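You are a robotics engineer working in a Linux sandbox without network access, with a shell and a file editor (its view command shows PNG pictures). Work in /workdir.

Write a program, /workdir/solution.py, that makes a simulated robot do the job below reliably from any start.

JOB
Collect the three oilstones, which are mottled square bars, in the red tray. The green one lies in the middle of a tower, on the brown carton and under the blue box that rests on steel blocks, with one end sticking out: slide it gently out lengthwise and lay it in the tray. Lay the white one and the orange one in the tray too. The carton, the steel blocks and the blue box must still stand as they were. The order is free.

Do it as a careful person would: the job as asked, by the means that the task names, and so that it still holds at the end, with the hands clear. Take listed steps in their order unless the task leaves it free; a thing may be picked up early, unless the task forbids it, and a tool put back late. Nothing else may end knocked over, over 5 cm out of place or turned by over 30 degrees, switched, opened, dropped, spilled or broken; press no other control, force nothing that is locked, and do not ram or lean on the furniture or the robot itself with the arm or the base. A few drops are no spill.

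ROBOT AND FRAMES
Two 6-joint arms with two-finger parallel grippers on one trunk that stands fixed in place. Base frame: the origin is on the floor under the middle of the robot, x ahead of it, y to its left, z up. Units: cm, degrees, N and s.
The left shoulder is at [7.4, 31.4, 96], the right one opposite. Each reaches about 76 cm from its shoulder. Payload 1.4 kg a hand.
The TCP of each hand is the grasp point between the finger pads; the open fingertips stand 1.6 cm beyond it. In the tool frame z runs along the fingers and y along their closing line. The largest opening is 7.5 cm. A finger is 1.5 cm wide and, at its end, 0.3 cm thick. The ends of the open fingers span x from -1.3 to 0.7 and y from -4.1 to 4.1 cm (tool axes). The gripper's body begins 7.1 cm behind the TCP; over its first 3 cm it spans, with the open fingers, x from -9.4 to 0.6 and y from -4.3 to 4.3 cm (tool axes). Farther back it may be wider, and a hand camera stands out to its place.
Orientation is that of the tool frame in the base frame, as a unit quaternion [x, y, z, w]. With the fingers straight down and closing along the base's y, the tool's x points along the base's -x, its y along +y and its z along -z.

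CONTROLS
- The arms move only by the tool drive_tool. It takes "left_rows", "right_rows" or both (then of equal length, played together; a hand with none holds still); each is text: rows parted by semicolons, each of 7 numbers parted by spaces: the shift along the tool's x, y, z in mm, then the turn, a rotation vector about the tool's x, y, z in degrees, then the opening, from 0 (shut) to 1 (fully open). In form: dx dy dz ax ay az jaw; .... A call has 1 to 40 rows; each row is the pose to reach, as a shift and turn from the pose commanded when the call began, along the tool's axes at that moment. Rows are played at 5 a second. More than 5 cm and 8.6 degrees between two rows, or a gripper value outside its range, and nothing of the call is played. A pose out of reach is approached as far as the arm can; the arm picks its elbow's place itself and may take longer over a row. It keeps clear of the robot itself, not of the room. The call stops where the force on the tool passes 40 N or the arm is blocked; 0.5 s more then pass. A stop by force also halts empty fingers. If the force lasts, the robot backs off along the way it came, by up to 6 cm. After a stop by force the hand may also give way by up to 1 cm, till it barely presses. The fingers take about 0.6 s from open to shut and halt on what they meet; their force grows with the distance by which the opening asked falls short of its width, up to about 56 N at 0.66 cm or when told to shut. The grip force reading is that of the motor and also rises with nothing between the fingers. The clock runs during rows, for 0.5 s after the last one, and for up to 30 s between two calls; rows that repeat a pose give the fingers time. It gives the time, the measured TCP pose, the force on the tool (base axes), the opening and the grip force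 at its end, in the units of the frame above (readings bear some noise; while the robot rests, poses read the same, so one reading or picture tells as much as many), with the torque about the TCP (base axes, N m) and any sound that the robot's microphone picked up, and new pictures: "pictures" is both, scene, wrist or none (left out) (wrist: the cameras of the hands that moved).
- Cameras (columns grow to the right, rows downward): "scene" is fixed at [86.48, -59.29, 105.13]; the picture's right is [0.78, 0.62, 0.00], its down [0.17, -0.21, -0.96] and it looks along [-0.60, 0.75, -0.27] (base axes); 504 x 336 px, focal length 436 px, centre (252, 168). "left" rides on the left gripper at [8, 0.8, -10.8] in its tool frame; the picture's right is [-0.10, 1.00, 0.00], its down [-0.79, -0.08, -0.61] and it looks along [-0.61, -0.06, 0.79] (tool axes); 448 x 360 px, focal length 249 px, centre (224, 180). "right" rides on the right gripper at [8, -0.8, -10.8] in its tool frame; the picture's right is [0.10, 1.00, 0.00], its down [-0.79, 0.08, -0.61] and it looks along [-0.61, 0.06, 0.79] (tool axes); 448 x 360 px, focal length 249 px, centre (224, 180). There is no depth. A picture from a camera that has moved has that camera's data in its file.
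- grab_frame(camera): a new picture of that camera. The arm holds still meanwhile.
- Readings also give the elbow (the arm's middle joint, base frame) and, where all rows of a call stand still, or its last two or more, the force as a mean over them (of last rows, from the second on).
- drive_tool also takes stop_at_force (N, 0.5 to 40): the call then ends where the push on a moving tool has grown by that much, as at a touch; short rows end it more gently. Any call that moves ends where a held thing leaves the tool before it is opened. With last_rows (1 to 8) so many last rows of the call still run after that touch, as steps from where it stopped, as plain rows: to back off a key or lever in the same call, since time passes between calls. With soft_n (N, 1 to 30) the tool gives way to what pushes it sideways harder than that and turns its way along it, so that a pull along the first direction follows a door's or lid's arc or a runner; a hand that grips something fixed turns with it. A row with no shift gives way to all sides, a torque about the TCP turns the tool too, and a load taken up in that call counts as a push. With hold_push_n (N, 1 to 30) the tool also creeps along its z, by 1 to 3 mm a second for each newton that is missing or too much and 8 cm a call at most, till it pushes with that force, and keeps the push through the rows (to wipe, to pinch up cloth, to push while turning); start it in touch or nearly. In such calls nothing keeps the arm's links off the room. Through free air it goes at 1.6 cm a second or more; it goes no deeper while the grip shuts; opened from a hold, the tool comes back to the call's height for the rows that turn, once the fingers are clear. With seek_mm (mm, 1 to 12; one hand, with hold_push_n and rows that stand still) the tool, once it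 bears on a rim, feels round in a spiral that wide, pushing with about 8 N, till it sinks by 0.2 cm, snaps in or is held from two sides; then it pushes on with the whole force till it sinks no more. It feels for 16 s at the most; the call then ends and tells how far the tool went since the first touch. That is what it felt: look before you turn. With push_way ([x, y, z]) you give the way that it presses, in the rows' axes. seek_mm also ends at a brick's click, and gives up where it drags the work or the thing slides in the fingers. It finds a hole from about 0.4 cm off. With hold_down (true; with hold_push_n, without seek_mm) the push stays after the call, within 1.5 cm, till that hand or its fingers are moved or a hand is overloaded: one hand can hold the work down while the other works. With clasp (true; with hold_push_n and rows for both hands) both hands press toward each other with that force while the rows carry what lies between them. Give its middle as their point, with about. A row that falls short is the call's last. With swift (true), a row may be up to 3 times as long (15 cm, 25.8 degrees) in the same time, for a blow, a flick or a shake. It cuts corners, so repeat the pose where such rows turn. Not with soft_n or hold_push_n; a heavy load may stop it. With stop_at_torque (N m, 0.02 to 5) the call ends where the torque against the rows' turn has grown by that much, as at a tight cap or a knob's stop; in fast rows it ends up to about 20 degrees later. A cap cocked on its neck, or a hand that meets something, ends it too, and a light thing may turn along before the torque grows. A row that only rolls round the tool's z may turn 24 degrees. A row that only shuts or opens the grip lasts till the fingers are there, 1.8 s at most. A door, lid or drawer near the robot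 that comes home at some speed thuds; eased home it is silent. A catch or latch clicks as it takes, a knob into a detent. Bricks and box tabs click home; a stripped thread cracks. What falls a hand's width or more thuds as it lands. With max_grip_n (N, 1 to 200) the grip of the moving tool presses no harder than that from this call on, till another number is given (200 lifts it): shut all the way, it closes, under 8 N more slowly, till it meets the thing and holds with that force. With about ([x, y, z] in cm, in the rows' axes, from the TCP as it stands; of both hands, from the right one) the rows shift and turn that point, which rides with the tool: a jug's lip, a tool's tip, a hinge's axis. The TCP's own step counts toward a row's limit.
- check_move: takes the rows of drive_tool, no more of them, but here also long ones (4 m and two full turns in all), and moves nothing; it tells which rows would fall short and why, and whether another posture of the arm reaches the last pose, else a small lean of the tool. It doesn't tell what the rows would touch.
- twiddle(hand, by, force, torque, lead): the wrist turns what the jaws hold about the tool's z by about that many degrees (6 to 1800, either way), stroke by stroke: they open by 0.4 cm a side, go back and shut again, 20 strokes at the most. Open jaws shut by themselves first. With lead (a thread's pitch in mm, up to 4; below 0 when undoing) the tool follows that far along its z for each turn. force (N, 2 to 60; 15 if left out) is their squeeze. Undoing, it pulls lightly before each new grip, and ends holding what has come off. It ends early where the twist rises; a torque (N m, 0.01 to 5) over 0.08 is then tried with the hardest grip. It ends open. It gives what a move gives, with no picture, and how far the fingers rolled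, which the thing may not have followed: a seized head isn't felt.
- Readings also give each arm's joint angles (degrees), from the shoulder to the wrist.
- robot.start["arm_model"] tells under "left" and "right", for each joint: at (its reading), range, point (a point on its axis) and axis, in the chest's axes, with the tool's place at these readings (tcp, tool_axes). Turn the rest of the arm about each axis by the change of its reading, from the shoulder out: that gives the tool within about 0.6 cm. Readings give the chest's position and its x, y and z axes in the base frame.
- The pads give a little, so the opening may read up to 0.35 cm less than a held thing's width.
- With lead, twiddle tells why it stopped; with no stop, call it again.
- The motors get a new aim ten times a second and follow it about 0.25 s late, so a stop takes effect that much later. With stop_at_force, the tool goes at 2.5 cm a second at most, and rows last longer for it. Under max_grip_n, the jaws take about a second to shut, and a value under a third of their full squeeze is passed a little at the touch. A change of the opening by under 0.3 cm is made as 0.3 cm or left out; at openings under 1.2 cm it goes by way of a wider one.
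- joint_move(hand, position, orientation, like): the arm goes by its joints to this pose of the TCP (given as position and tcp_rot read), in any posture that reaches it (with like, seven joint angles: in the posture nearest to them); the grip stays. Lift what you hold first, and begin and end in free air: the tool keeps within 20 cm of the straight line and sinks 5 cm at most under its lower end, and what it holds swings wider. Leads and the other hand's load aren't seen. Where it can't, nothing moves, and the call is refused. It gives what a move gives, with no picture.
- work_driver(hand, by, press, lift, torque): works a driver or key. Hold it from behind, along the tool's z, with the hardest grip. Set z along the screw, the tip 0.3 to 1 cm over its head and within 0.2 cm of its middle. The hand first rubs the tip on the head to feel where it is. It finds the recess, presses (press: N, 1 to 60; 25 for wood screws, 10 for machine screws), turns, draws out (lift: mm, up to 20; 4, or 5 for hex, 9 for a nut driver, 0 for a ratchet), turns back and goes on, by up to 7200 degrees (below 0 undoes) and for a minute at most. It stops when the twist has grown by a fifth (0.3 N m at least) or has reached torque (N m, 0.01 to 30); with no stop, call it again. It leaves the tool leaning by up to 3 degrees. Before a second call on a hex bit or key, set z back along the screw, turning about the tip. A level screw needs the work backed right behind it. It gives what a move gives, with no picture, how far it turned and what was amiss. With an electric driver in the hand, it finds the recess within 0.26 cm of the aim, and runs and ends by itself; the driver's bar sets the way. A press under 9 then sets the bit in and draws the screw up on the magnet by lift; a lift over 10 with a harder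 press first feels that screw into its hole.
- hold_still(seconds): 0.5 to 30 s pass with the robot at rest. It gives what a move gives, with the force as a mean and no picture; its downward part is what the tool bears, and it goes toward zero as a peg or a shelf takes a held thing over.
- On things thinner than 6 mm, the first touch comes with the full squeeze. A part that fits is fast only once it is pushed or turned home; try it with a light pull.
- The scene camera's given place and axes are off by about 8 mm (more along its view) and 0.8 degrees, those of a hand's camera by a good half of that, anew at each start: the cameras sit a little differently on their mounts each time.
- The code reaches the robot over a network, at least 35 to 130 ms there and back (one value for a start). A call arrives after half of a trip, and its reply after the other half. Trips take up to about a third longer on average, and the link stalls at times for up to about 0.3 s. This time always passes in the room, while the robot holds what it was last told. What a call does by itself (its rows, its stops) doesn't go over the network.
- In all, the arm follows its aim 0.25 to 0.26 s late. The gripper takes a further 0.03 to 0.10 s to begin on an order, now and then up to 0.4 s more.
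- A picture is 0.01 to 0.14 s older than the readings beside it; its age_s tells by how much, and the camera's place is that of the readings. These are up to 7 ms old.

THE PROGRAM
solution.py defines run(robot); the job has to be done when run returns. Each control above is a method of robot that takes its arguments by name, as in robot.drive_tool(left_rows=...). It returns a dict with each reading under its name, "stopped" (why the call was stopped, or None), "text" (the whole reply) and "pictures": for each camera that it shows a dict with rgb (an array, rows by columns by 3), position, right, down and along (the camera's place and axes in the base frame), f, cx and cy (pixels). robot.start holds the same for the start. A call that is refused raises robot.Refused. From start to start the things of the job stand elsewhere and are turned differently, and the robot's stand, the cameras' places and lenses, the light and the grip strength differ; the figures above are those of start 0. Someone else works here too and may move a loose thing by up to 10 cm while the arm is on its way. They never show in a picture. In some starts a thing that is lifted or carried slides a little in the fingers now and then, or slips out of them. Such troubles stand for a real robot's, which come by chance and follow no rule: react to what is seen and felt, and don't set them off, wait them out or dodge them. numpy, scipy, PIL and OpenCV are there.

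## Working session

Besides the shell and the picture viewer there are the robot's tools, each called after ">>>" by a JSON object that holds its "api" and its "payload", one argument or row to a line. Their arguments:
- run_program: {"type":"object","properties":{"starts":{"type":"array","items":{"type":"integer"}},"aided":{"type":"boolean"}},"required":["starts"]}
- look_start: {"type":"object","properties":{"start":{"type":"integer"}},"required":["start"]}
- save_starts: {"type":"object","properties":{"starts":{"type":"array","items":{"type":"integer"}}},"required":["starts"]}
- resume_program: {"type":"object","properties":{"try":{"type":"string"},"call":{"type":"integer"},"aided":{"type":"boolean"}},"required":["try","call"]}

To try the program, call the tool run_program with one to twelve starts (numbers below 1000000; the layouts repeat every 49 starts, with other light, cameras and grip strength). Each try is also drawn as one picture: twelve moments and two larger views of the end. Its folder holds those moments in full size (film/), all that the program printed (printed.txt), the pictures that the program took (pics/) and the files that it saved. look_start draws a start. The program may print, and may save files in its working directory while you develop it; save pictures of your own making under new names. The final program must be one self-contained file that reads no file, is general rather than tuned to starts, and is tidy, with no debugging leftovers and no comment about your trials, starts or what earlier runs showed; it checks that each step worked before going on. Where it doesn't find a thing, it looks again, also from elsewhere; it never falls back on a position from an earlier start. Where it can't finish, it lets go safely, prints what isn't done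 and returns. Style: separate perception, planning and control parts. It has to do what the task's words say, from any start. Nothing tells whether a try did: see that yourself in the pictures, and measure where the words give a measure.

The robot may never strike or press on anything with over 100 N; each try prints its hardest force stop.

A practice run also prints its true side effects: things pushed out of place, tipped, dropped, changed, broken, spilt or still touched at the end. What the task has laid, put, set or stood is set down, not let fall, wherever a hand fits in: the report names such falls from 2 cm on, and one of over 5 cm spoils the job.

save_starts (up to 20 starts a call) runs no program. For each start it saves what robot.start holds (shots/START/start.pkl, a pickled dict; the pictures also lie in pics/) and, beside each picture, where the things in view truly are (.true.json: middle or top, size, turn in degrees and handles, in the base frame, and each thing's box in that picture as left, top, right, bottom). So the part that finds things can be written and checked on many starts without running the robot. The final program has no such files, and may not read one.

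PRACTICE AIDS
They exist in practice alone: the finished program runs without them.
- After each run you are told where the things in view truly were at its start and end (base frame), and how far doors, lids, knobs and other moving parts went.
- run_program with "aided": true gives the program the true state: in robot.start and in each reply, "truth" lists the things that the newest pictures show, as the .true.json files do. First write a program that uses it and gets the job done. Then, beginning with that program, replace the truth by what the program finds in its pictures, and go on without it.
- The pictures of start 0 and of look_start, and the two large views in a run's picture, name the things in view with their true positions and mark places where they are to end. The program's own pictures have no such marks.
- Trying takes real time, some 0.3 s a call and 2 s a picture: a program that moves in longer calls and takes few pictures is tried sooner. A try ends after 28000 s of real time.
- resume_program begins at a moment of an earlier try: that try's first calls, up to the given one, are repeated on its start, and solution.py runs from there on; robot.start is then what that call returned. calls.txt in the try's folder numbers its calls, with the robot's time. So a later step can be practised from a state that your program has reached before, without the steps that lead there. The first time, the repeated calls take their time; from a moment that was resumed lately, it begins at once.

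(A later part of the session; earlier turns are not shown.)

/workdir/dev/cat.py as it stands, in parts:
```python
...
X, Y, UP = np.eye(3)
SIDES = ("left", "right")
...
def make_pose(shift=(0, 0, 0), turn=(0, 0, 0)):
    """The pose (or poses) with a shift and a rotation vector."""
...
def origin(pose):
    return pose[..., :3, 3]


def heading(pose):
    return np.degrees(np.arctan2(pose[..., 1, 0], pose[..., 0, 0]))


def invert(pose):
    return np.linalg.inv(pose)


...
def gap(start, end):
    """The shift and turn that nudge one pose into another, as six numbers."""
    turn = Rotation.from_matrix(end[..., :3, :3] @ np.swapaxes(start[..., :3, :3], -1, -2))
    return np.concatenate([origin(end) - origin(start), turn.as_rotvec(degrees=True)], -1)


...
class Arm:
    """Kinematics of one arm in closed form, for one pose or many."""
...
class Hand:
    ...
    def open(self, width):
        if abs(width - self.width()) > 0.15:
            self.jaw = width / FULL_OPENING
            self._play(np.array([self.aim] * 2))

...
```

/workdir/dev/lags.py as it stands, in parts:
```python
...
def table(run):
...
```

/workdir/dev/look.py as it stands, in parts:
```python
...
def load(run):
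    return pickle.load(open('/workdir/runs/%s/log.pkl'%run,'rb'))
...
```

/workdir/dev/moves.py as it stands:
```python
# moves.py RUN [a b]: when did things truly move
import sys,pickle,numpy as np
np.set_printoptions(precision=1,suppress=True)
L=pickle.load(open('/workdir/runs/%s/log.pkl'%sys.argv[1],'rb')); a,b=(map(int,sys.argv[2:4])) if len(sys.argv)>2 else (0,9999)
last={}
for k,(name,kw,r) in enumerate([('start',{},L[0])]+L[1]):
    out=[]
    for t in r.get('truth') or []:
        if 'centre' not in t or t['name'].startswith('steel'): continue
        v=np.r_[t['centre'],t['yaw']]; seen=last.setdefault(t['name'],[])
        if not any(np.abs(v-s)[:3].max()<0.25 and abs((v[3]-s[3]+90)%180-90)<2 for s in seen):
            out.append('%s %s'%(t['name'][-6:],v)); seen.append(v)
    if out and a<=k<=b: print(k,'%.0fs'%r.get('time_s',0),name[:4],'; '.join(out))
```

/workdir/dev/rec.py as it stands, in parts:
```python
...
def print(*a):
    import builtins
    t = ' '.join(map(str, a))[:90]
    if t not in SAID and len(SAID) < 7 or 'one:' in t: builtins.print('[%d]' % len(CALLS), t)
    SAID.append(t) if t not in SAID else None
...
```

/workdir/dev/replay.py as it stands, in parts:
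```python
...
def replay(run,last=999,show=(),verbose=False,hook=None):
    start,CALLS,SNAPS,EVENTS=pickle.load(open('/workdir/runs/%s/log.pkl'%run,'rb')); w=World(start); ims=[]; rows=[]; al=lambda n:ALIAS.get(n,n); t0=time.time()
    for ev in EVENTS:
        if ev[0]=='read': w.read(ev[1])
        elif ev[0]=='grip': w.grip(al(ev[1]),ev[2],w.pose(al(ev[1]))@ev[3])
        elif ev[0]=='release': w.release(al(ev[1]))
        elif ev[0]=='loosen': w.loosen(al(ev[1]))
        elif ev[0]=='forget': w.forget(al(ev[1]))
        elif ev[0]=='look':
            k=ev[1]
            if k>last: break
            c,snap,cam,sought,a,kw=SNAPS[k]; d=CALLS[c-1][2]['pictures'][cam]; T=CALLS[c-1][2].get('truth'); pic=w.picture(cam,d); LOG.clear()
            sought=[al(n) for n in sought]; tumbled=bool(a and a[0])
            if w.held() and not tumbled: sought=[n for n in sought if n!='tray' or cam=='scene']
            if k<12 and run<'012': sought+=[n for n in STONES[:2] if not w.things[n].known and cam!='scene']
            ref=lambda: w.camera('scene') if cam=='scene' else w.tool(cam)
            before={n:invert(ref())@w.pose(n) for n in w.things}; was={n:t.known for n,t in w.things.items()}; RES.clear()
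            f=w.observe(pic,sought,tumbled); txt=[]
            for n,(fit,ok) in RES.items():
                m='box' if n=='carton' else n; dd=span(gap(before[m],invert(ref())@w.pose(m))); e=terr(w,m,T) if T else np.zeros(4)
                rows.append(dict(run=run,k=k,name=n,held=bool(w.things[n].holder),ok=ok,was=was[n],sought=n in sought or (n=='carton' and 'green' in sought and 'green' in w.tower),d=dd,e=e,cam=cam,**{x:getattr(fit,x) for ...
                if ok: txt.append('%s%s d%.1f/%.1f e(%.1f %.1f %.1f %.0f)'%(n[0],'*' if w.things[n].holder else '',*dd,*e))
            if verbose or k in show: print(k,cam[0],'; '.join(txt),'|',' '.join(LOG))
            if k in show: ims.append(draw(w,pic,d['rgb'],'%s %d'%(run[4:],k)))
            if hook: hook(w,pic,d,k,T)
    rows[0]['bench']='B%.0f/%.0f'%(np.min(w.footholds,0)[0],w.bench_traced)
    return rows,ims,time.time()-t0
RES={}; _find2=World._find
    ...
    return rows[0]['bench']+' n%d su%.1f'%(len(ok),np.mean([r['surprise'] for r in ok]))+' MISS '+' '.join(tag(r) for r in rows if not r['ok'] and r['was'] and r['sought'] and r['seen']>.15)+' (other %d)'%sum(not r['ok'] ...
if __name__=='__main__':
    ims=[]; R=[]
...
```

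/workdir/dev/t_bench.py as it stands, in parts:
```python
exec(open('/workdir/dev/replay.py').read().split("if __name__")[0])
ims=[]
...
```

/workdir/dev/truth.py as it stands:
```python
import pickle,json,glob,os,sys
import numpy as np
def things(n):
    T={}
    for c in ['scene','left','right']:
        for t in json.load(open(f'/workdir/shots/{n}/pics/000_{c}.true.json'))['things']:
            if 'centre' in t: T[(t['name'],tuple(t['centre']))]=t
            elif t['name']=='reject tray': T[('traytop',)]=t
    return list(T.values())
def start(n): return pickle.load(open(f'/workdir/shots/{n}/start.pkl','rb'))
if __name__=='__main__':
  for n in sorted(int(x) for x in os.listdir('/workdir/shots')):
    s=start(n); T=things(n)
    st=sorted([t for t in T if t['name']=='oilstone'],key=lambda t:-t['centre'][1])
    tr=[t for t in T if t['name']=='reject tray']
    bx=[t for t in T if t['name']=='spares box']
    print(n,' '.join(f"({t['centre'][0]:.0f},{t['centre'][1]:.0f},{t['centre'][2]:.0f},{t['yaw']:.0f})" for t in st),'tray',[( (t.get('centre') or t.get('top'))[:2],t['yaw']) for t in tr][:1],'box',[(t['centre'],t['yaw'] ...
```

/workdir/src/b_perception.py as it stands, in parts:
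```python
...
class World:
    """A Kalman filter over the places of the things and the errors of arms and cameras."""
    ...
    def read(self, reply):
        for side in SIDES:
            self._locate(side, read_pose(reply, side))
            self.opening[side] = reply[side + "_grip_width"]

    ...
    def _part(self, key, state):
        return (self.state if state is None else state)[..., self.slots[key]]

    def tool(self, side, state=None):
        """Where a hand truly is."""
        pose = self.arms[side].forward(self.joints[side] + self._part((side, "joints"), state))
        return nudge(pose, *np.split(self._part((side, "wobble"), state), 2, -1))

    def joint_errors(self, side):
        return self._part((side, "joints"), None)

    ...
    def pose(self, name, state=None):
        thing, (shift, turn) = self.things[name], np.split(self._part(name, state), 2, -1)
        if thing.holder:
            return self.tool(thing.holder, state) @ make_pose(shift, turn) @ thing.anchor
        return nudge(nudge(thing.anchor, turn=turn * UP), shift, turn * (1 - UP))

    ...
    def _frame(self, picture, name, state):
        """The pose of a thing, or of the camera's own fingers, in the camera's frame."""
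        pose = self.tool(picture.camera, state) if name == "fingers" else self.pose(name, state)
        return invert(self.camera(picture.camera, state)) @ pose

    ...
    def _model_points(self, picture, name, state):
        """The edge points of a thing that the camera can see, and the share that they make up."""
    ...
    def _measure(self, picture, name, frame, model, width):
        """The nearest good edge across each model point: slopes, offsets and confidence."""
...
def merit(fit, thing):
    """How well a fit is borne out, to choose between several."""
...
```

```bash
cd /workdir && dev/n 016_start34 68 130 200; python3 dev/moves.py 016_start34 68 130
```

```text
68: settle [-0.06 -0.01 -0.24 -0.13 0.28 0.06]
69: LOOK#19 r 4s t d0.2/0.3; f d0.2/0.2; s d0.1/0.3 | t 0.48/0.59/0.6/2 f 0.61/0.60/0.9/0 s 0.68/0.55/0.9/0
72: LOOK#20 r 3s t d0.4/0.4; f d0.9/0.3; s d0.4/0.4 | t 0.69/0.83/1.0/3 f+ 0.79/0.58/1.0/0 s 0.67/0.73/1.0/4
72: PICK green R s-5.4 t-7 r-90 cost 22.0
74: LOOK#21 r 1s b d0.6/0.4 | c 0.54/0.46/0.8/7
75: settle [-0.1 -0.22 -0.14 -0.39 0.22 0.15]
76: LOOK#22 r 4s b d0.7/0.1 | c 0.48/0.18/0.6/10
78: settle [-0.02 0.02 -0.23 0.01 -0.03 0.12]
79: LOOK#23 r 2s b d3.9/0.1 | c+ 0.32/0.33/0.7/2
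79: SETBACK the green stone is not where it was
80: settle [-0.01 -0.05 -0.33 -0.57 0.18 0.4 ]
80: PICK green L s-5.4 t-7 r-90 cost 21.7
83: LOOK#24 l 0s | !c 0.18/0.18/0.8/13
84: settle [-0.05 -0.08 0.13 -0.15 0.16 0.1 ]
85: LOOK#25 l 1s | !c 0.27/0.00/0.3/1
86: settle [-0.06 -0.07 -0.01 -0.12 -0.29 -0.07]
87: LOOK#26 l 2s | !c+ 0.31/0.17/0.5/2
88: settle [-0.07 -0.02 -0.08 0.38 -0.14 0.06]
89: LOOK#27 l 1s | !c 0.28/0.18/0.6/1
89: settle [-0.03 -0.02 -0.05 0.24 -0.14 0.04]
93: SHUT 0.00
93: SETBACK the green stone was missed
95: settle [-0.08 0.14 -0.35 0.12 0.44 0.17]
95: PICK green L s-5.4 t-7 r-90 cost 21.8
98: LOOK#28 l 1s t d1.0/0.9; s d1.0/0.9 | !c 0.15/0.21/1.0/6 t 0.68/0.75/0.4/9 s 0.80/0.52/0.4/0
99: settle [ 0.08 0.24 0.12 0.11 -0.45 0.19]
100: LOOK#29 l 2s | !c 0.18/0.00/0.3/1
101: settle [-0.07 -0.01 -0.18 -0.07 0.08 -0.16]
102: LOOK#30 l 2s | !c+ 0.32/0.19/0.5/2
104: settle [ 0.01 0.05 -0.05 -0.14 0.08 -0.05]
105: LOOK#31 l 2s | !c 0.28/0.17/0.7/1
105: settle [ 0.05 0.06 -0.05 -0.24 0.11 -0.03]
109: SHUT 0.00
109: SETBACK the green stone was missed
111: settle [-0.08 0.13 -0.42 0. 0.66 0.28]
111: PICK green R s-5.4 t-7 r-90 cost 22.3
115: LOOK#32 r 0s | !c 0.17/0.18/0.8/20
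117: settle [-0.06 0.05 -0.25 -0.38 0.47 0.19]
118: LOOK#33 r 2s | !c 0.18/0.20/0.6/2
119: settle [-0.05 0.07 0.23 0.08 -0.12 0.08]
120: LOOK#34 r 1s | !c 0.26/0.15/0.6/2
125: settle [-0.01 0.13 0.23 0.16 -0.17 0.19]
126: LOOK#35 r 2s | !c+ 0.18/0.26/0.7/3
128: settle [ 0.07 -0.07 -0.01 -0.02 -0.01 -0.21]
```

```bash
cd /workdir && export OMP_NUM_THREADS=1 OPENBLAS_NUM_THREADS=1; cat dev/pt.py | head -40; python3 dev/replay.py 016_start37@27,28,29 016_start34@21,22,23
```

```text
import sys,time,pickle; sys.path.insert(0,'/workdir/dev')
import glob
exec(compile(''.join(open(f).read() for f in sorted(glob.glob('/workdir/src/*.py'))),'/workdir/dev/cat.py','exec')); open('/workdir/dev/cat.py','w').write(''.join(open(f).read() for f in sorted(glob.glob('/workdir/src/*.py'))))
from truth import things as truth_things,start
from mont import mont
np.set_printoptions(precision=2,suppress=True,linewidth=190)
def draw(w,pic,rgb,text='',S=1):
    im=cv2.resize(rgb,None,fx=S,fy=S,interpolation=cv2.INTER_CUBIC) if S!=1 else rgb.copy()
    for n,t in w.things.items():
        if not t.known: continue
        m,_=w._model_points(pic,n,w.state)
        if len(m[0]):
            for p in pic.project(carry(w._frame(pic,n,None),m[0])): cv2.circle(im,(int((p[0]+.5)*S),int((p[1]+.5)*S)),0,(0,255,255),-1)
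    cv2.putText(im,text,(3,14),0,0.45,(255,255,0),1); return im
def terr(w,name,T):
    P=w.pose(name); k={'stone':'oilstone','tray':'reject tray','box':'spares box','carton':'carton'}[w.things[name].kind]
    c=[(np.array(t.get('centre') or np.add(t['top'],[0,0,.7])),t['yaw']) for t in T if t['name']==k]
    if not c: return np.zeros(4)
    c,y=min(c,key=lambda a:np.linalg.norm(a[0]-origin(P)))
    return np.r_[origin(P)-c,(heading(P)-y+90)%180-90]
LOG=[]; FITS=[]; _find=World._find; _conv=convincing
def convincing(fit,thing):
    FITS.append(fit); return _conv(fit,thing)
def find(w,pic,names,*a):
    FITS.clear(); r=_find(w,pic,names,*a); f=r or max(FITS,key=lambda f:merit(f,w.things[names[0]]),default=None)
    if f: LOG.append('%s%s%s %.2f/%.2f/%.1f/%.0f'%('' if r else '!',names[0][0],'++' if f.penalty > .2 else '+' if f.penalty else '',f.match,f.contrast,f.seen,f.surprise))
    return r
World._find=find
27 r c d1.2/1.4 e(1.5 0.2 -0.1 0) | c 0.68/0.52/0.9/29
28 r c d1.0/1.4 e(1.5 0.2 -0.1 0) | c 0.60/0.00/0.3/12 !f 0.55/0.00/0.3/0
29 r c d4.6/0.2 e(5.7 -1.7 -0.1 0) | c+ 0.36/0.22/0.6/1
21 r c d0.6/0.4 e(1.0 -0.2 0.0 -1) | c 0.54/0.46/0.8/7
22 r c d0.7/0.1 e(1.0 -0.2 0.1 -0) | c 0.48/0.18/0.6/10
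23 r c d3.9/0.1 e(4.2 -2.5 0.1 -0) | c+ 0.32/0.33/0.7/2
```

View /workdir/dev/v.png

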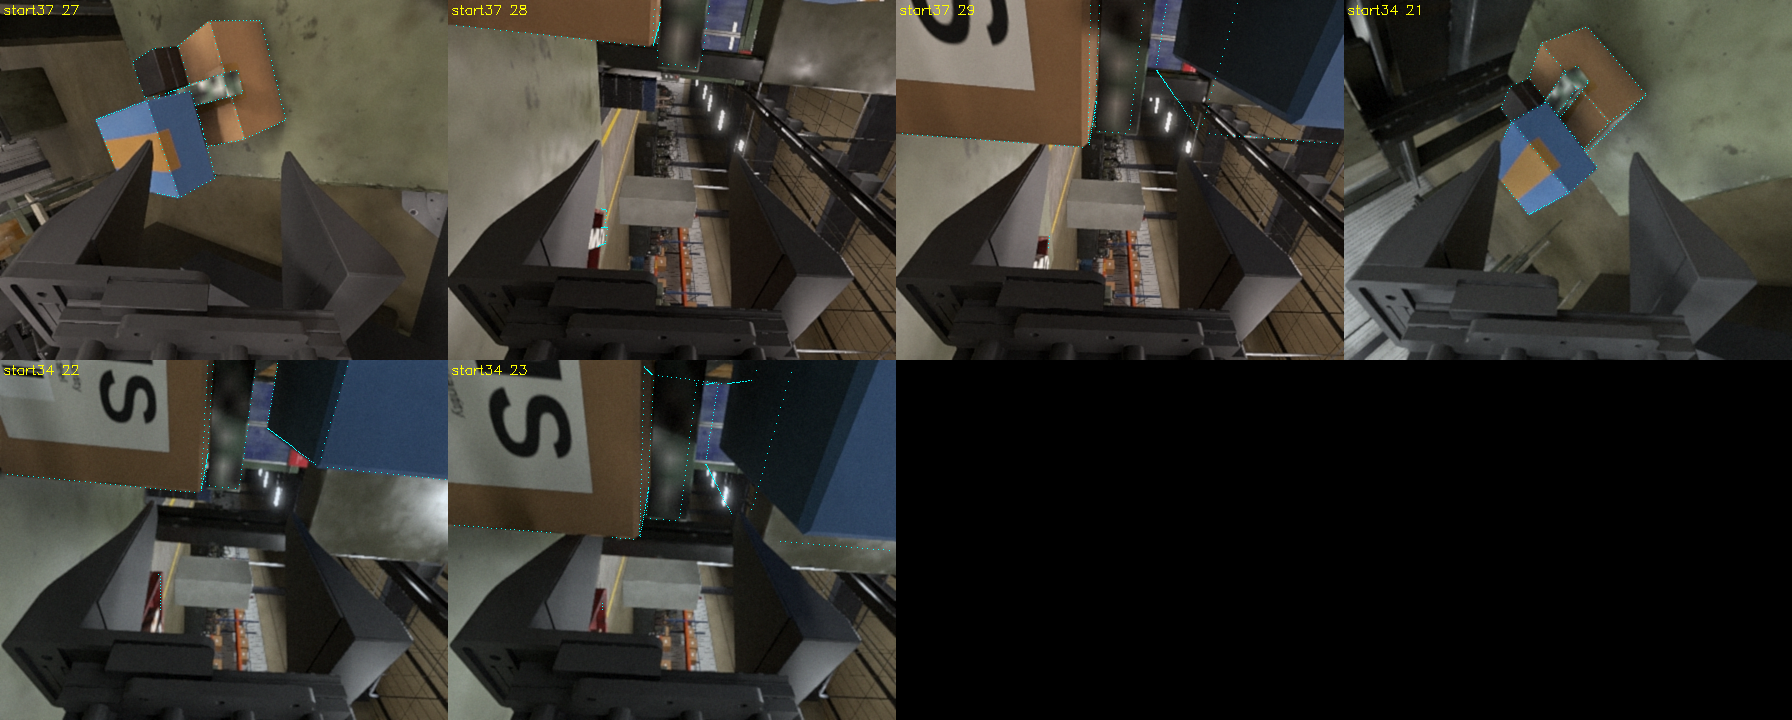

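```bash
cd /workdir && export OMP_NUM_THREADS=1 OPENBLAS_NUM_THREADS=1; cat > dev/t_fits.py <<'EOF'
# t_fits.py RUN k : all fits of a recorded look
exec(open('/workdir/dev/replay.py').read().split("if __name__")[0])
run=sys.argv[1]; K=[int(x) for x in sys.argv[2:]]
_f3=World._find; cur=[0]; ims=[]
def f3(w,pic,names,*a):
    r=_f3(w,pic,names,*a)
    if cur[0] in K:
        for f in FITS:
            m='box' if names[0]=='carton' else names[0]; ref=lambda s:w.tool(pic.camera,s) if pic.camera!='scene' else np.eye(4)
            print(cur[0],names[0],'pen %.2f m %.2f c %.2f seen %.2f su %.1f merit %.2f conv %d'%(f.penalty,f.match,f.contrast,f.seen,f.surprise,merit(f,w.things[names[0]]),_conv(f,w.things[names[0]])),gap(invert(ref(w.state))@w.pose(m),invert(ref(f.state))@w.pose(m,f.state)),'*' if f is r else '')
    return r
World._find=f3
def hook(w,pic,d,k,T): cur[0]=k+1
replay(run,max(K),hook=hook)
EOF
python3 dev/t_fits.py 016_start37 27 28 29 & python3 dev/t_fits.py 016_start34 22 23 > /tmp/b.txt; wait; cat /tmp/b.txt
```

```text
27 carton pen 0.00 m 0.35 c 0.42 seen 0.82 su 3.0 merit 0.37 conv 1 [ 0.11 -0.37  0.    0.25  0.08  0.3 ] 
27 carton pen 0.00 m 0.68 c 0.52 seen 0.94 su 28.7 merit 0.68 conv 1 [-0.09 -1.09 -0.51  1.35 -0.05  0.2 ] *
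28 carton pen 0.00 m 0.35 c 0.00 seen 0.27 su 2.7 merit -0.01 conv 1 [-0.14  0.37 -0.1  -0.14  0.08  0.76] 
28 carton pen 0.00 m 0.60 c 0.00 seen 0.27 su 12.4 merit 0.07 conv 1 [-0.25  0.95 -0.11 -0.52 -0.04  1.27] *
28 carton pen 0.12 m 0.43 c 0.00 seen 0.24 su 3.6 merit -0.10 conv 0 [ 0.15  0.49 -1.87 -0.18  0.07  0.81] 
28 carton pen 0.12 m 0.68 c 0.00 seen 0.28 su 11.7 merit -0.00 conv 0 [-0.44  0.91  1.03 -0.61  0.03  1.22] 
28 carton pen 0.12 m 0.14 c 0.23 seen 0.46 su 3.5 merit -0.12 conv 0 [-3.19  0.23  9.73 -0.15 -0.06  0.16] 
28 carton pen 0.12 m 0.15 c 0.20 seen 0.48 su 5.5 merit -0.14 conv 0 [-3.35  0.36 11.46 -0.22 -0.04  0.26] 
28 carton pen 0.12 m 0.14 c 0.23 seen 0.47 su 2.2 merit -0.11 conv 0 [-3.    0.25  6.77 -0.15 -0.06  0.22] 
28 carton pen 0.12 m 0.16 c 0.22 seen 0.46 su 3.4 merit -0.12 conv 0 [-3.07  0.38  7.04 -0.19 -0.08  0.27] 
28 first loose pen 0.00 m 0.54 c 0.00 seen 0.28 su 0.1 merit 0.07 conv 0 [-0.01 -0.01 -0.05  0.04 -0.06  0.03] 
28 first loose pen 0.00 m 0.55 c 0.00 seen 0.28 su 0.1 merit 0.07 conv 0 [-0.01 -0.02 -0.05  0.04 -0.06  0.03] 
29 carton pen 0.00 m 0.41 c 0.00 seen 0.48 su 5.7 merit 0.01 conv 1 [-0.09  0.18  0.19 -0.08  0.18  0.09] 
29 carton pen 0.00 m 0.45 c 0.00 seen 0.49 su 9.5 merit 0.02 conv 1 [-0.16  0.16  0.37 -0.13  0.09 -0.04] 
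29 carton pen 0.12 m 0.55 c 0.00 seen 0.50 su 4.9 merit -0.00 conv 0 [-0.39  0.21  0.95  0.19  0.02 -0.08] 
29 carton pen 0.12 m 0.53 c 0.00 seen 0.51 su 4.2 merit -0.01 conv 0 [-0.5   0.19  1.19  0.14 -0.03 -0.1 ] 
29 carton pen 0.12 m 0.18 c 0.27 seen 0.70 su 2.1 merit -0.04 conv 0 [-4.74 -0.06  5.26 -0.04  0.07  0.04] 
29 carton pen 0.12 m 0.36 c 0.22 seen 0.64 su 1.0 merit 0.06 conv 1 [-2.19 -0.02  4.03  0.13 -0.06 -0.12] *
29 carton pen 0.12 m 0.25 c 0.21 seen 0.70 su 2.9 merit -0.05 conv 0 [-3.01  0.21  1.1  -0.02  0.    0.11] 
29 carton pen 0.12 m 0.18 c 0.23 seen 0.73 su 4.0 merit -0.09 conv 0 [-3.8   0.24  1.17  0.03  0.05  0.16] 
22 carton pen 0.00 m 0.24 c 0.16 seen 0.58 su 4.5 merit 0.02 conv 0 [-0.12  0.41 -0.01 -0.13 -0.01  0.15] 
22 carton pen 0.00 m 0.48 c 0.18 seen 0.61 su 10.3 merit 0.19 conv 1 [-0.44  0.41 -0.29 -0.02 -0.03  0.08] *
22 carton pen 0.12 m 0.47 c 0.18 seen 0.61 su 4.4 merit 0.09 conv 0 [-0.46  0.4  -0.25 -0.03 -0.05  0.1 ] 
22 carton pen 0.12 m 0.48 c 0.18 seen 0.61 su 4.8 merit 0.09 conv 0 [-0.44  0.4  -0.32 -0.04 -0.1   0.04] 
22 carton pen 0.12 m 0.23 c 0.34 seen 0.73 su 4.1 merit 0.04 conv 0 [-2.58  0.39  0.72 -0.26  0.14  0.4 ] 
22 carton pen 0.12 m 0.29 c 0.35 seen 0.73 su 2.1 merit 0.12 conv 0 [-2.18  0.26  3.05 -0.18  0.05  0.14] 
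22 carton pen 0.12 m 0.29 c 0.24 seen 0.73 su 2.6 merit 0.02 conv 0 [-4.71  0.01  8.05  0.01 -0.02  0.14] 
22 carton pen 0.12 m 0.28 c 0.28 seen 0.74 su 2.4 merit 0.05 conv 0 [-4.26  0.03  7.2  -0.07  0.09  0.1 ] 
23 carton pen 0.00 m 0.40 c 0.00 seen 0.61 su 6.2 merit 0.00 conv 1 [-0.16  0.1  -0.08  0.05  0.07 -0.27] 
23 carton pen 0.00 m 0.43 c 0.16 seen 0.63 su 15.2 merit 0.11 conv 1 [-0.37  0.05  0.17 -0.05 -0.14 -0.31] 
23 carton pen 0.12 m 0.48 c 0.16 seen 0.64 su 3.9 merit 0.09 conv 0 [-0.45  0.08  0.27  0.   -0.3  -0.35] 
23 carton pen 0.12 m 0.48 c 0.16 seen 0.64 su 4.1 merit 0.09 conv 0 [-0.45  0.08  0.26 -0.01 -0.31 -0.35] 
23 carton pen 0.12 m 0.17 c 0.35 seen 0.71 su 0.8 merit 0.02 conv 0 [-3.86 -0.02  3.51  0.    0.01 -0.06] 
23 carton pen 0.12 m 0.32 c 0.33 seen 0.72 su 1.5 merit 0.13 conv 1 [-2.57 -0.06  2.92 -0.03  0.06 -0.05] *
23 carton pen 0.12 m 0.10 c 0.18 seen 1.00 su 5.3 merit -0.22 conv 0 [-12.28  -0.     3.49   0.1   -0.08   0.06] 
23 carton pen 0.12 m 0.12 c 0.20 seen 1.00 su 6.2 merit -0.18 conv 0 [-11.86  -0.15   4.71   0.14   0.04   0.02] 
```

```bash
cd /workdir && grep LOOK runs/016_start37/notes.txt | head -30 | cut -c1-260; grep -h "LOOK" runs/01[56]_*/notes.txt | grep -o "| !*c+* [0-9./]*" | awk -F/ '{print $4}' | sort -n | awk '{a[NR]=$1} END{print NR, a[int(NR*.5)], a[int(NR*.75)], a[int(NR*.9)], a[int(NR*.97)], a[NR]}'
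```

```text
1: LOOK#0 s 3s b d31.7/0.9 e(0.2 0.8 -0.1 0); t d10.0/46.2 e(0.7 0.4 -0.0 0); g d31.7/0.8 e(0.3 0.8 0.0 0) | c+ 0.61/0.41/1.0/3 t+ 0.61/0.67/1.0/2
5: LOOK#1 l 10s t d2.2/2.9 e(1.2 -0.4 -0.1 0); f d19.8/12.8 e(1.1 -0.1 -0.0 -0) | !c 0.38/0.00/0.1/0 t 0.83/0.83/0.8/2 f+ 0.85/0.79/0.9/0 !s+ 0.96/0.00/0.1/0
7: LOOK#2 l 10s b d0.6/0.6 e(1.1 0.6 -0.0 0); g d0.5/0.4 e(1.2 0.5 0.0 -0) | c 0.60/0.36/0.8/3 !t 0.00/0.00/0.0/0 !s+ 0.59/0.08/0.7/0
9: LOOK#3 l 15s t d0.3/0.2 e(1.3 -0.4 -0.0 -0); f d0.2/0.3 e(1.3 -0.1 0.0 -0) | !c 0.22/0.00/0.1/1 t 0.72/0.85/1.0/1 f 0.77/0.67/0.5/1 !s+ 0.54/0.20/1.0/0
12: LOOK#4 r 15s b d1.1/2.0 e(1.1 0.5 -0.0 0); t d1.8/1.9 e(1.2 -0.3 -0.0 -0); f d1.6/1.9 e(1.2 0.1 0.0 -0); g d1.4/1.9 e(1.2 0.4 0.0 -0) | c 0.54/0.24/0.4/1 t 0.66/0.80/0.4/2 f 0.79/0.65/1.0/1 !s+ 0.80/0.00/0.2/0
14: LOOK#5 r 4s b d0.8/0.5 e(1.1 0.5 -0.0 0); t d0.5/0.5 e(1.3 -0.2 -0.0 0); f d0.7/0.5 e(1.2 0.2 0.0 -0); g d0.8/0.5 e(1.1 0.4 0.0 -0) | c 0.34/0.00/0.2/1 t 0.60/0.88/0.9/1 f 0.70/0.55/1.0/0 !s+ 0.62/0.13/0.5/0
16: LOOK#6 r 7s t d0.7/0.9 e(1.3 -0.1 -0.1 0); s d29.3/1.0 e(1.3 0.0 -0.0 -0) | !c 0.00/0.00/0.0/0 t 0.63/0.80/0.9/5 s+ 0.69/0.58/1.0/0
20: LOOK#7 l 1s b d0.6/0.3 e(1.3 0.4 0.0 0); t d0.5/0.3 e(1.5 -0.3 0.0 -0); f d0.6/0.3 e(1.5 0.0 0.1 -0); g d0.6/0.3 e(1.4 0.3 0.1 -0) | c 0.52/0.27/0.5/8 t 0.81/0.61/0.4/1 f 0.78/0.66/1.0/0
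22: LOOK#8 l 3s b d0.2/0.4 e(1.3 0.4 -0.0 0); t d0.4/0.4 e(1.5 -0.3 -0.0 -0); f d0.3/0.5 e(1.4 0.1 0.0 -0); g d0.2/0.4 e(1.4 0.3 0.0 -0) | c 0.65/0.19/0.4/6 t 0.78/0.62/0.3/4 f 0.81/0.59/1.0/2
24: LOOK#9 l 2s b d0.2/0.1 e(1.3 0.3 0.0 0); t d0.2/0.1 e(1.5 -0.3 -0.0 -0); f d0.2/0.1 e(1.4 0.0 0.0 -0); g d0.2/0.1 e(1.4 0.3 0.0 -0) | c 0.76/0.17/0.3/4 t 0.81/0.00/0.3/2 f 0.94/0.30/1.0/2
31: LOOK#10 l 4s b d0.2/0.2 e(1.3 0.3 0.0 0); t d0.2/0.1 e(1.4 -0.2 0.0 0); f* d0.1/0.3 e(1.1 0.1 0.1 -0); g d0.2/0.3 e(1.3 0.3 0.1 -0) | c 0.57/0.32/0.4/5 t 0.83/0.00/0.2/0 f 0.90/0.41/0.4/0
37: LOOK#11 l 2s t d0.3/0.3 e(1.5 -0.2 0.0 0); f d8.5/19.5 e(1.4 -0.1 0.1 -0); s d0.4/0.4 e(1.4 -0.2 0.1 -0) | t 0.81/0.78/0.7/2 f+ 0.82/0.73/1.0/2 s 0.72/0.34/0.5/1
39: LOOK#12 l 1s t d0.2/0.2 e(1.6 -0.3 -0.1 0); f d0.1/0.2 e(1.4 -0.1 0.1 -0) | t 0.79/0.86/1.0/1 f 0.83/0.53/0.7/2
41: LOOK#13 l 5s t d0.5/0.2 e(1.6 -0.4 -0.0 -0); f d0.4/0.2 e(1.5 -0.1 0.1 -1) | t 0.83/0.57/0.5/6 f 0.71/0.56/1.0/3
43: LOOK#14 l 4s t d0.1/0.1 e(1.6 -0.4 -0.0 -0); f d0.1/0.1 e(1.6 -0.1 0.1 -0) | t 0.87/0.54/0.4/2 f 0.74/0.74/1.0/1
49: LOOK#15 l 2s f d0.3/0.2 e(1.8 -0.1 0.1 -0) | f+ 0.74/0.60/1.0/0
59: LOOK#16 l 2s t d0.3/0.2 e(1.7 -0.4 -0.0 -0); f* d0.2/0.6 e(1.6 -0.1 0.3 -0) | t 0.85/0.68/0.4/4 f 0.78/0.45/0.3/1
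62: LOOK#17 l 3s t d0.3/0.3 e(1.7 -0.4 -0.0 -0); f* d0.0/0.1 e(1.6 -0.4 0.4 -0) | t 0.56/0.68/0.5/4 f 0.75/0.51/0.3/0
69: LOOK#18 l 0s t d0.2/0.4 e(1.7 -0.4 -0.1 -0); f d0.4/0.5 e(1.6 -0.3 0.1 -0) | t 0.47/0.69/0.5/3 f 0.84/0.55/1.0/2
72: LOOK#19 l 1s t d0.3/0.3 e(1.7 -0.4 -0.1 -0); f d0.3/0.3 e(1.6 -0.3 0.1 -0) | t 0.71/0.84/1.0/2 f 0.79/0.66/1.0/1
75: LOOK#20 r 1s t d0.2/0.5 e(1.8 -0.3 -0.1 0); f d0.3/0.4 e(1.7 -0.2 0.1 0); s d0.3/0.6 e(1.6 -0.5 -0.1 -0) | t 0.59/0.56/0.5/1 f 0.97/0.33/0.4/0 s 0.75/0.47/1.0/5
78: LOOK#21 r 3s t d0.1/0.1 e(1.8 -0.3 -0.1 0); s d0.2/0.4 e(1.6 -0.7 -0.1 -0) | t 0.51/0.00/0.2/0 s+ 0.70/0.42/1.0/0
82: LOOK#22 r 1s s d0.1/0.3 e(1.6 -0.6 -0.1 -0) | s 0.74/0.41/1.0/2
89: LOOK#23 r 1s t d0.1/0.2 e(1.8 -0.3 -0.1 0); f d0.1/0.2 e(1.7 -0.2 0.1 0); s* d0.1/0.8 e(1.5 -0.6 -0.1 0) | t 0.62/0.27/0.3/1 f 0.94/0.32/0.6/0 s 0.64/0.33/0.5/1
91: LOOK#24 r 1s t d0.5/0.2 e(1.7 -0.3 -0.1 -0); f d0.5/0.1 e(1.7 -0.3 0.1 -0); s* d0.1/1.2 e(1.6 -0.5 -0.1 0) | t 0.61/0.73/0.4/8 f 0.84/0.56/1.0/1 s+ 0.78/0.40/0.5/0
99: LOOK#25 r 1s t d0.2/0.4 e(1.7 -0.4 -0.1 -0); f d0.2/0.5 e(1.6 -0.4 0.1 -0); s d0.3/0.5 e(1.7 -0.5 -0.0 -0) | t 0.65/0.62/0.4/3 f 0.85/0.54/0.9/1 s 0.86/0.53/1.0/1
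102: LOOK#26 r 1s b d0.2/0.2 e(1.5 0.2 -0.1 0); t d0.1/0.3 e(1.7 -0.4 -0.1 -0); f d0.1/0.3 e(1.7 -0.3 0.1 -0); s d0.1/0.3 e(1.7 -0.4 0.0 -0); g d0.2/0.2 e(1.6 0.2 -0.1 -0) | c 0.55/0.27/0.4/0 t 0.62/0.88/1.0/1 f 0.86/0.55/1.0/0 s 0.78/0.68/1.0/1
104: LOOK#27 r 0s b d1.2/1.4 e(1.5 0.2 -0.1 0); g d1.2/1.4 e(1.6 0.1 -0.1 -0) | c 0.68/0.52/0.9/29
107: LOOK#28 r 2s b d1.0/1.4 e(1.5 0.2 -0.1 0); g d0.9/1.4 e(1.6 0.2 -0.1 -0) | c 0.60/0.00/0.3/12 !f 0.55/0.00/0.3/0
110: LOOK#29 r 1s b d4.6/0.2 e(5.7 -1.7 -0.1 0); g d4.6/0.2 e(5.7 -1.8 -0.1 -0) | c+ 0.36/0.22/0.6/1
612 2 4 8 15 37
```

```bash
cd /workdir && for r in runs/013_* runs/015_* runs/016_*; do awk -v r=$(basename $r) '/PICK green/ && !d {p=1; printf "%s %s %s %s %s %s:", r, $4,$5,$6,$7,$8} p && /LOOK/ {s=$0; match(s,/b d[0-9.\/]*/); a=substr(s,RSTART+3,RLENGTH-3); match(s,/!?c\+* [0-9.\/-]*/); printf " [%s %s]", a, substr(s,RSTART,RLENGTH)} p && /SHUT|SETBACK/ {print " " $2, $3; p=0; d=1}' $r/notes.txt; done | cut -c1-230
```

```text
013_start13 L s-5 t-10 r-90 cost: [0.1/0.3 c 0.61/0.36/0.7/2] [0.1/0.2 c 0.65/0.00/0.3/1] [0.2/0.4 c 0.48/0.17/0.5/3] [0.0/0.2 c 0.52/0.13/0.7/2] SHUT 2.45
013_start16 L s-5 t-0 r-8 o6: [0.4/0.3 c 0.56/0.44/0.7/4] [0.2/0.5 c 0.49/0.32/0.3/2] [ !c 0.41/-0.01/0.2/4] [ !c 0.36/-0.07/0.1/1] SHUT 2.45
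013_start26 L s-5 t-5 r-90 cost: [0.3/0.4 c 0.67/0.36/0.8/2] [0.4/0.3 c 0.68/0.00/0.3/5] [0.1/0.2 c 0.52/0.00/0.5/3] [0.1/0.1 c 0.60/0.16/0.7/3] SHUT 2.45
013_start28 L s-5 t-10 r-90 cost: [0.2/0.1 c 0.67/0.36/0.8/1] [0.4/0.1 c 0.69/0.00/0.3/4] [0.1/0.3 c 0.61/0.00/0.5/1] [0.1/0.2 c 0.56/0.13/0.6/2] SHUT 2.45
013_start30 L s-5 t-5 r-90 cost: [0.3/0.2 c 0.79/0.31/1.0/2] [0.5/0.4 c 0.71/0.00/0.3/5] [0.3/0.2 c 0.43/0.05/0.6/5] [0.2/0.2 c 0.44/0.13/0.7/5] SHUT 2.46
013_start45 R s-5 t-10 r-90 cost: [0.8/1.0 c 0.67/0.54/0.9/12] SETBACK the
013_start7 L s-5 t-10 r-90 cost: [0.3/0.4 c 0.62/0.34/0.7/2] [ !c 0.59/0.00/0.2/3] [0.3/0.1 c 0.52/0.00/0.5/3] SETBACK the
015_start10 L s-5 t-10 r-90 cost: [0.6/0.3 c 0.68/0.40/0.9/9] [0.3/0.6 c 0.51/0.00/0.3/4] [0.1/0.2 c 0.49/0.00/0.4/1] [0.3/0.3 c 0.55/0.12/0.6/7] SHUT 2.47
015_start14 L s-5 t-10 r-90 cost: [0.3/0.1 c 0.74/0.30/0.9/3] [0.4/0.4 c 0.79/0.00/0.4/5] [0.3/0.4 c 0.56/0.11/0.5/11] [0.1/0.3 c 0.59/0.11/0.7/2] SHUT 2.46
015_start15 L s-5 t-0 r-8 o6: [0.5/0.4 c 0.57/0.30/0.9/8] [0.3/0.5 c 0.58/0.26/0.3/4] [ !c 0.48/0.00/0.2/1] [ !c 0.38/-0.03/0.1/2] SHUT 2.45
015_start17 None cost inf  : [0.6/0.6 c 0.62/0.36/0.7/7] SETBACK the
015_start18 L s5 t39 cost 12.4: [0.6/0.8 c 0.71/0.46/0.8/10] [0.6/0.4 c 0.71/0.60/0.9/16] [0.3/0.2 c 0.73/0.19/1.0/10] [0.2/0.2 c 0.74/0.21/1.0/3] SHUT 2.48
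015_start21 L s-4 t-0 cost 16.4: [0.4/0.4 c 0.52/0.35/0.7/2] [0.6/0.2 c 0.55/0.29/0.4/11] [0.2/0.2 c 0.50/0.23/0.4/7] [0.1/0.1 c 0.43/0.11/0.3/3] SHUT 2.48
015_start23 None cost inf  : [0.4/0.5 c 0.57/0.32/0.8/4] SETBACK the
015_start24 L s-4 t-0 cost 11.2: [0.4/0.5 c 0.64/0.43/0.9/7] [0.5/0.6 c 0.51/0.00/0.2/7] [0.1/0.3 c 0.50/0.13/0.3/2] [0.1/0.1 c 0.58/0.12/0.4/4] SHUT 2.45
015_start27 L s5 t39 cost 12.7: [0.1/0.4 c 0.66/0.43/0.9/1] [0.5/0.3 c 0.73/0.25/1.0/11] [0.2/0.0 c 0.75/0.26/1.0/4] [0.2/0.2 c 0.74/0.19/1.0/6] SHUT 2.45
015_start29 R s5 t49 cost 10.9: [0.7/0.7 c 0.76/0.50/1.0/11] [0.5/0.5 c 0.73/0.55/1.0/8] [0.3/0.3 c 0.82/0.60/1.0/12] [0.3/0.3 c 0.71/0.40/1.0/7] SHUT 2.44
015_start45 R s-5 t-10 r-90 cost: [0.6/0.7 c 0.65/0.43/0.8/8] [1.2/1.2 c 0.60/0.00/0.4/21] [0.4/0.1 c 0.57/0.00/0.5/7] [0.4/0.2 c 0.62/0.18/0.7/10] SHUT 2.48
015_start7 L s-5 t-10 r-90 cost: [0.7/0.6 c 0.72/0.30/0.9/9] [0.3/0.6 c 0.72/0.00/0.3/4] [0.1/0.2 c 0.47/0.00/0.5/1] [0.1/0.1 c 0.54/0.06/0.7/2] SHUT 2.46
016_start17 L s-5.4 t-7 r-82 cost: [0.5/0.6 c 0.71/0.29/0.9/6] [0.5/0.3 c 0.70/0.00/0.4/8] [0.1/0.3 c 0.67/0.13/0.5/2] [0.1/0.3 c 0.64/0.12/0.7/3] SHUT 2.45
016_start23 R s-5.6 t-13 r-82 cost: [0.8/0.8 c 0.67/0.44/0.8/16] [0.9/0.8 c 0.59/0.17/0.6/14] [0.2/0.1 c 0.54/0.10/0.6/5] [0.3/0.2 c 0.49/0.15/0.6/6] SHUT 2.45
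016_start31 L s-5.4 t-7 r-82 cost: [0.6/0.6 c 0.74/0.31/1.0/6] [0.7/0.5 c 0.74/0.00/0.3/7] [0.1/0.2 c 0.67/0.13/0.5/2] [0.1/0.1 c 0.65/0.09/0.7/2] SHUT 2.46
016_start32 R s-5.4 t-7 r-90 cost: [0.4/0.5 c 0.73/0.50/1.0/4] [0.4/0.5 c 0.54/0.15/0.6/4] [0.1/0.2 c 0.53/0.08/0.6/2] [0.1/0.3 c 0.55/0.00/0.6/2] SHUT 2.44
016_start33 R s5.2 t49 cost 10.4: [0.4/0.4 c 0.66/0.41/1.0/4] [0.5/0.4 c 0.61/0.55/1.0/10] [0.3/0.2 c 0.70/0.56/1.0/10] [0.2/0.1 c 0.64/0.43/1.0/4] SHUT 2.46
016_start34 R s-5.4 t-7 r-90 cost: [0.6/0.4 c 0.54/0.46/0.8/7] [0.7/0.1 c 0.48/0.18/0.6/10] [3.9/0.1 c+ 0.32/0.33/0.7/2] SETBACK the
016_start35 L s-4.9 t-22 r-8 o6: [0.1/0.2 c 0.59/0.29/0.9/1] [0.5/0.4 c 0.73/0.27/0.4/7] [0.2/0.1 c 0.70/0.22/0.4/5] [0.3/0.3 c 0.66/0.15/0.3/11] SHUT 2.44
016_start36 R s5.2 t49 cost 10.4: [0.4/0.6 c 0.77/0.43/1.0/6] [0.4/0.3 c 0.76/0.59/1.0/5] [0.2/0.1 c 0.76/0.60/1.0/8] [0.3/0.2 c 0.75/0.43/1.0/9] SHUT 2.45
016_start37 R s-5.4 t-4 r-90 cost: [1.2/1.4 c 0.68/0.52/0.9/29] [1.0/1.4 c 0.60/0.00/0.3/12] [4.6/0.2 c+ 0.36/0.22/0.6/1] SETBACK the
016_start38 L s-4.0 t-0 cost 18.0: [0.6/0.6 c 0.57/0.37/0.7/7] [0.5/0.1 c 0.64/0.18/0.4/8] [0.2/0.2 c 0.54/0.12/0.4/5] [0.1/0.1 c 0.66/0.11/0.3/1] SHUT 2.48
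016_start39 L s-5.2 t3 r-8 o6: [0.1/0.3 c 0.62/0.45/0.8/1] [0.3/0.4 c 0.53/0.05/0.3/4] [ !c 0.44/0.02/0.1/5] [ !c 0.40/0.03/0.1/1] SHUT 2.46
016_start40 R s-5.4 t-1 r-90 cost: [0.7/0.7 c 0.62/0.29/0.8/9] [0.7/0.7 c 0.73/0.00/0.3/10] [0.3/0.3 c 0.56/0.00/0.5/7] [0.2/0.2 c 0.62/0.00/0.7/3] SHUT 2.46
```

```bash
cd /workdir && export OMP_NUM_THREADS=1 OPENBLAS_NUM_THREADS=1
python3 - <<'EOF'
import pickle
s,C,S,E=pickle.load(open('/workdir/runs/016_start37/log.pkl','rb'))
print([t for t in C[4][2]['truth']][:3])
EOF
cat > dev/t_meas.py <<'EOF'
# t_meas.py RUN.. : per-look relative pose measurements with the true poses -> /tmp/meas/RUN.pkl
exec(open('/workdir/dev/replay.py').read().split("if __name__")[0])
os.makedirs('/tmp/meas',exist_ok=True)
def normal_of(w,pic,name):
    model=w._model_points(pic,name,w.state)[0]
    if len(model[0])<6: return None
    frame=w._frame(pic,name,None); sl,off,conf=w._measure(pic,name,frame,model,1.0)
    trust=conf**2/(1+off**2); table=np.c_[sl,off]; by=(model[2]==np.unique(model[2])[:,None])*1.0; sums=by@(table*trust[:,None])
    bias=0.3+0.03*pic.focal/np.linalg.norm(origin(frame))
    return frame,table.T@(table*trust[:,None])-sums.T@(sums/(by@trust+bias**-2)[:,None])
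def true_pose(w,name,T):
    P=w.pose(name); k={'stone':'oilstone','tray':'reject tray','box':'spares box','carton':'carton'}[w.things[name].kind]
    c=[(np.array(t.get('centre') or np.add(t['top'],[0,0,.7])),t['yaw']) for t in T if t['name']==k]
    if not c: return None
    c,y=min(c,key=lambda a:np.linalg.norm(a[0]-origin(P))); d=(heading(P)-y+90)%180-90
    if np.linalg.norm(c-origin(P))>3 or abs(d)>4: return None
    if k=='oilstone':
        z=min((72.25,72.75,82.25),key=lambda z:abs(z-c[2]))
        if abs(z-c[2])>0.11: return None
        c[2]=z
    return make_pose(c,(heading(P)-d)*UP)
for run in sys.argv[1:]:
    M=[]
    def hook(w,pic,d,k,T):
        if pic.camera=='scene': return
        names=[m for n,(f,ok) in RES.items() if ok and not w.things[n].holder and f.match>0.42 for m in ([x for x in w.tower if 'steel' not in x] if n=='carton' else [n])]
        obs=[]
        for n in names:
            r=normal_of(w,pic,n); P=true_pose(w,n,T)
            if r and P is not None: obs.append((n,P,*r))
        if w.opening[pic.camera]>4:
            r=normal_of(w,pic,'fingers'); obs.append(('fingers',None,*r))
        M.append(dict(k=k,side=pic.camera,q=w.joints[pic.camera].copy(),load=w.load(pic.camera),obs=obs,je=w.joint_errors(pic.camera).copy(),mount=w._part((pic.camera,'mount'),None).copy()))
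    last={'016_start37':28,'016_start34':22,'016_start36':24}.get(run,999)
    replay(run,last,hook=hook)
    start=pickle.load(open('/workdir/runs/%s/log.pkl'%run,'rb'))[0]
    pickle.dump(({s:Arm(s,start).__dict__ for s in SIDES},M),open('/tmp/meas/%s.pkl'%run,'wb'))
EOF
R=$(ls runs | grep -E "^01[56]_"); A=$(echo $R | tr ' ' '\n' | awk 'NR%2'); B=$(echo $R | tr ' ' '\n' | awk 'NR%2==0')
(python3 dev/t_meas.py $A > /tmp/ma.txt 2>&1 &  python3 dev/t_meas.py $B > /tmp/mb.txt 2>&1; wait) ; ls /tmp/meas | wc -l; tail -3 /tmp/ma.txt /tmp/mb.txt
```

```text
[{'name': 'oilstone', 'centre': [47.5, 27.0, 82.2], 'size': [12.0, 2.5, 2.5], 'yaw': -90.0, 'tilt': 0, 'foot_top_z': [81.0, 83.5]}, {'name': 'reject tray', 'top': [50.5, -6.5, 71.5], 'size': [18.4, 14.4], 'yaw': 46.0}, {'name': 'oilstone', 'centre': [49.0, 18.7, 72.2], 'size': [12.0, 2.5, 2.5], 'yaw': 13.0, 'tilt': 0, 'foot_top_z': [71.0, 73.5]}]
Still running in the background as job /tmp/bash_jobs.1000/f02824252ed3 (pid 7408).
```

```bash
cd /workdir && dev/n 016_start36 84 140 170 | grep -v settle; python3 dev/moves.py 016_start36 84 140
```

```text
86: SHUT 2.45
87: LOOK#27 r 1s b d0.1/0.1; g* d0.1/0.1 | c 0.63/0.38/0.6/1 g 0.89/0.14/0.4/0
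92: SETBACK the right hand was stopped: stopped in row 5 (right hand): the held thing left the tool; the commanded pose is now the measured one
97: LOOK#28 r 2s b d0.3/0.5; t d0.2/0.5; f d0.2/0.5; s d0.2/0.4 | c 0.63/0.26/0.7/3 t 0.75/0.62/0.4/2 f 0.85/0.42/0.6/0 s 0.91/0.24/1.0/1 g+ 0.62/0.38/0.9/4
99: LOOK#29 r 1s t d0.3/0.3; f d0.3/0.3; s d0.3/0.3 | t 0.77/0.85/0.9/3 f 0.86/0.70/1.0/0 s 0.80/0.69/1.0/1
99: PICK green R s5.2 t39 r-20 o6 cost 12.1
102: LOOK#30 r 2s b d0.4/0.2 | c 0.56/0.15/0.7/5 !g+ 0.29/0.44/1.0/1
108: LOOK#31 r 2s b d0.2/0.2 | c 0.54/0.24/0.4/3 !g+ 0.19/0.40/0.7/1
113: SETBACK the green stone is out of reach
114: PICK green R s5.2 t39 r-20 o6 cost 12.4
116: LOOK#32 r 1s b d0.3/0.1 | c 0.65/0.18/0.7/5 !g+ 0.30/0.00/0.5/0
116: SETBACK the green stone is not to be seen
119: LOOK#33 r 2s b d0.4/0.5; t d0.3/0.5; f d0.3/0.5; s d0.2/0.4 | c 0.62/0.18/0.7/6 t 0.77/0.75/0.7/0 f 0.88/0.43/0.6/0 s 0.90/0.13/0.8/0 g+ 0.55/0.42/0.8/1
119: PICK green R s-2.0 t33 r-20 g16 o4 cost 18.6
122: LOOK#34 r 1s b d0.3/0.1 | c 0.36/0.15/0.5/4 !g+ 0.35/0.50/0.7/1
127: SETBACK the green stone is out of reach
128: PICK green R s-2.0 t33 r-20 g16 o4 cost 18.4
130: LOOK#35 r 1s b d0.3/0.2 | c 0.40/0.16/0.5/6 !g+ 0.39/0.35/0.6/1
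130: SETBACK the green stone is not to be seen
133: LOOK#36 r 2s b d0.1/0.4 | c 0.71/0.45/0.6/1 !g++ 0.36/0.60/0.6/2
135: LOOK#37 r 2s b d0.2/0.3; t d0.2/0.3; f d0.2/0.3; s d0.2/0.3 | c 0.62/0.33/0.7/1 t 0.72/0.74/0.6/0 f 0.83/0.41/0.6/1 s 0.80/0.56/1.0/0 g+ 0.72/0.55/0.6/1
135: PICK green None cost inf
137: LOOK#38 r 1s b d0.2/0.2; t d0.2/0.2; s d0.2/0.2 | c 0.72/0.49/0.8/1 t 0.71/0.79/0.4/0 s 0.90/0.67/0.8/0 !g+ 0.34/0.45/0.6/1
137: SETBACK the green stone offers no grasp
137: PICK green None cost inf
139: LOOK#39 r 1s b d0.2/0.3; t d0.0/0.3 | c 0.74/0.53/1.0/2 t 0.63/0.00/0.2/1 !g 0.27/0.10/0.8/0
139: SETBACK the green stone offers no grasp
139: PICK green None cost inf
85 165s driv lstone [ 52.3  12.6  82.2 -92. ]
88 168s driv lstone [ 51.9  11.9  82.3 -91. ]
89 169s driv lstone [ 51.9  10.8  82.3 -91. ]
90 170s driv lstone [ 51.7   9.8  82.3 -91. ]
91 172s driv lstone [ 52.    8.4  82.3 -91. ]
92 173s driv lstone [ 51.7   5.4  77.  -86. ]
103 196s driv lstone [ 52.5   7.4  77.  -84. ]
104 197s driv lstone [ 52.5   7.4  77.  -80. ]
105 198s driv lstone [ 52.4   7.5  77.  -88. ]
106 198s driv lstone [ 52.4   7.5  77.  -78. ]
107 199s driv lstone [  52.4    7.5   77.  -116. ]
109 202s driv lstone [  53.     7.6   77.  -169. ]
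110 202s driv lstone [ 53.1   7.6  77.  -43. ]
111 203s driv lstone [ 53.1   7.6  77.  -81. ]
113 205s driv lstone [ 53.1   7.6  77.  -78. ]
114 207s driv lstone [ 53.1   7.6  77.  -30. ]
121 224s driv lstone [ 53.    7.6  77.  -83. ]
123 227s driv lstone [  54.     7.8   77.1 -172. ]
125 228s driv lstone [  54.     7.9   77.1 -174. ]; carton [ 52.1  17.   76.  -84. ]
128 231s driv lstone [53.2  7.8 77.   5. ]
129 235s driv lstone [ 53.2   7.8  77.  -87. ]
130 0s grab lstone [ 53.2   7.8  77.  -85. ]
131 241s driv lstone [ 53.2   7.8  77.  -38. ]
```

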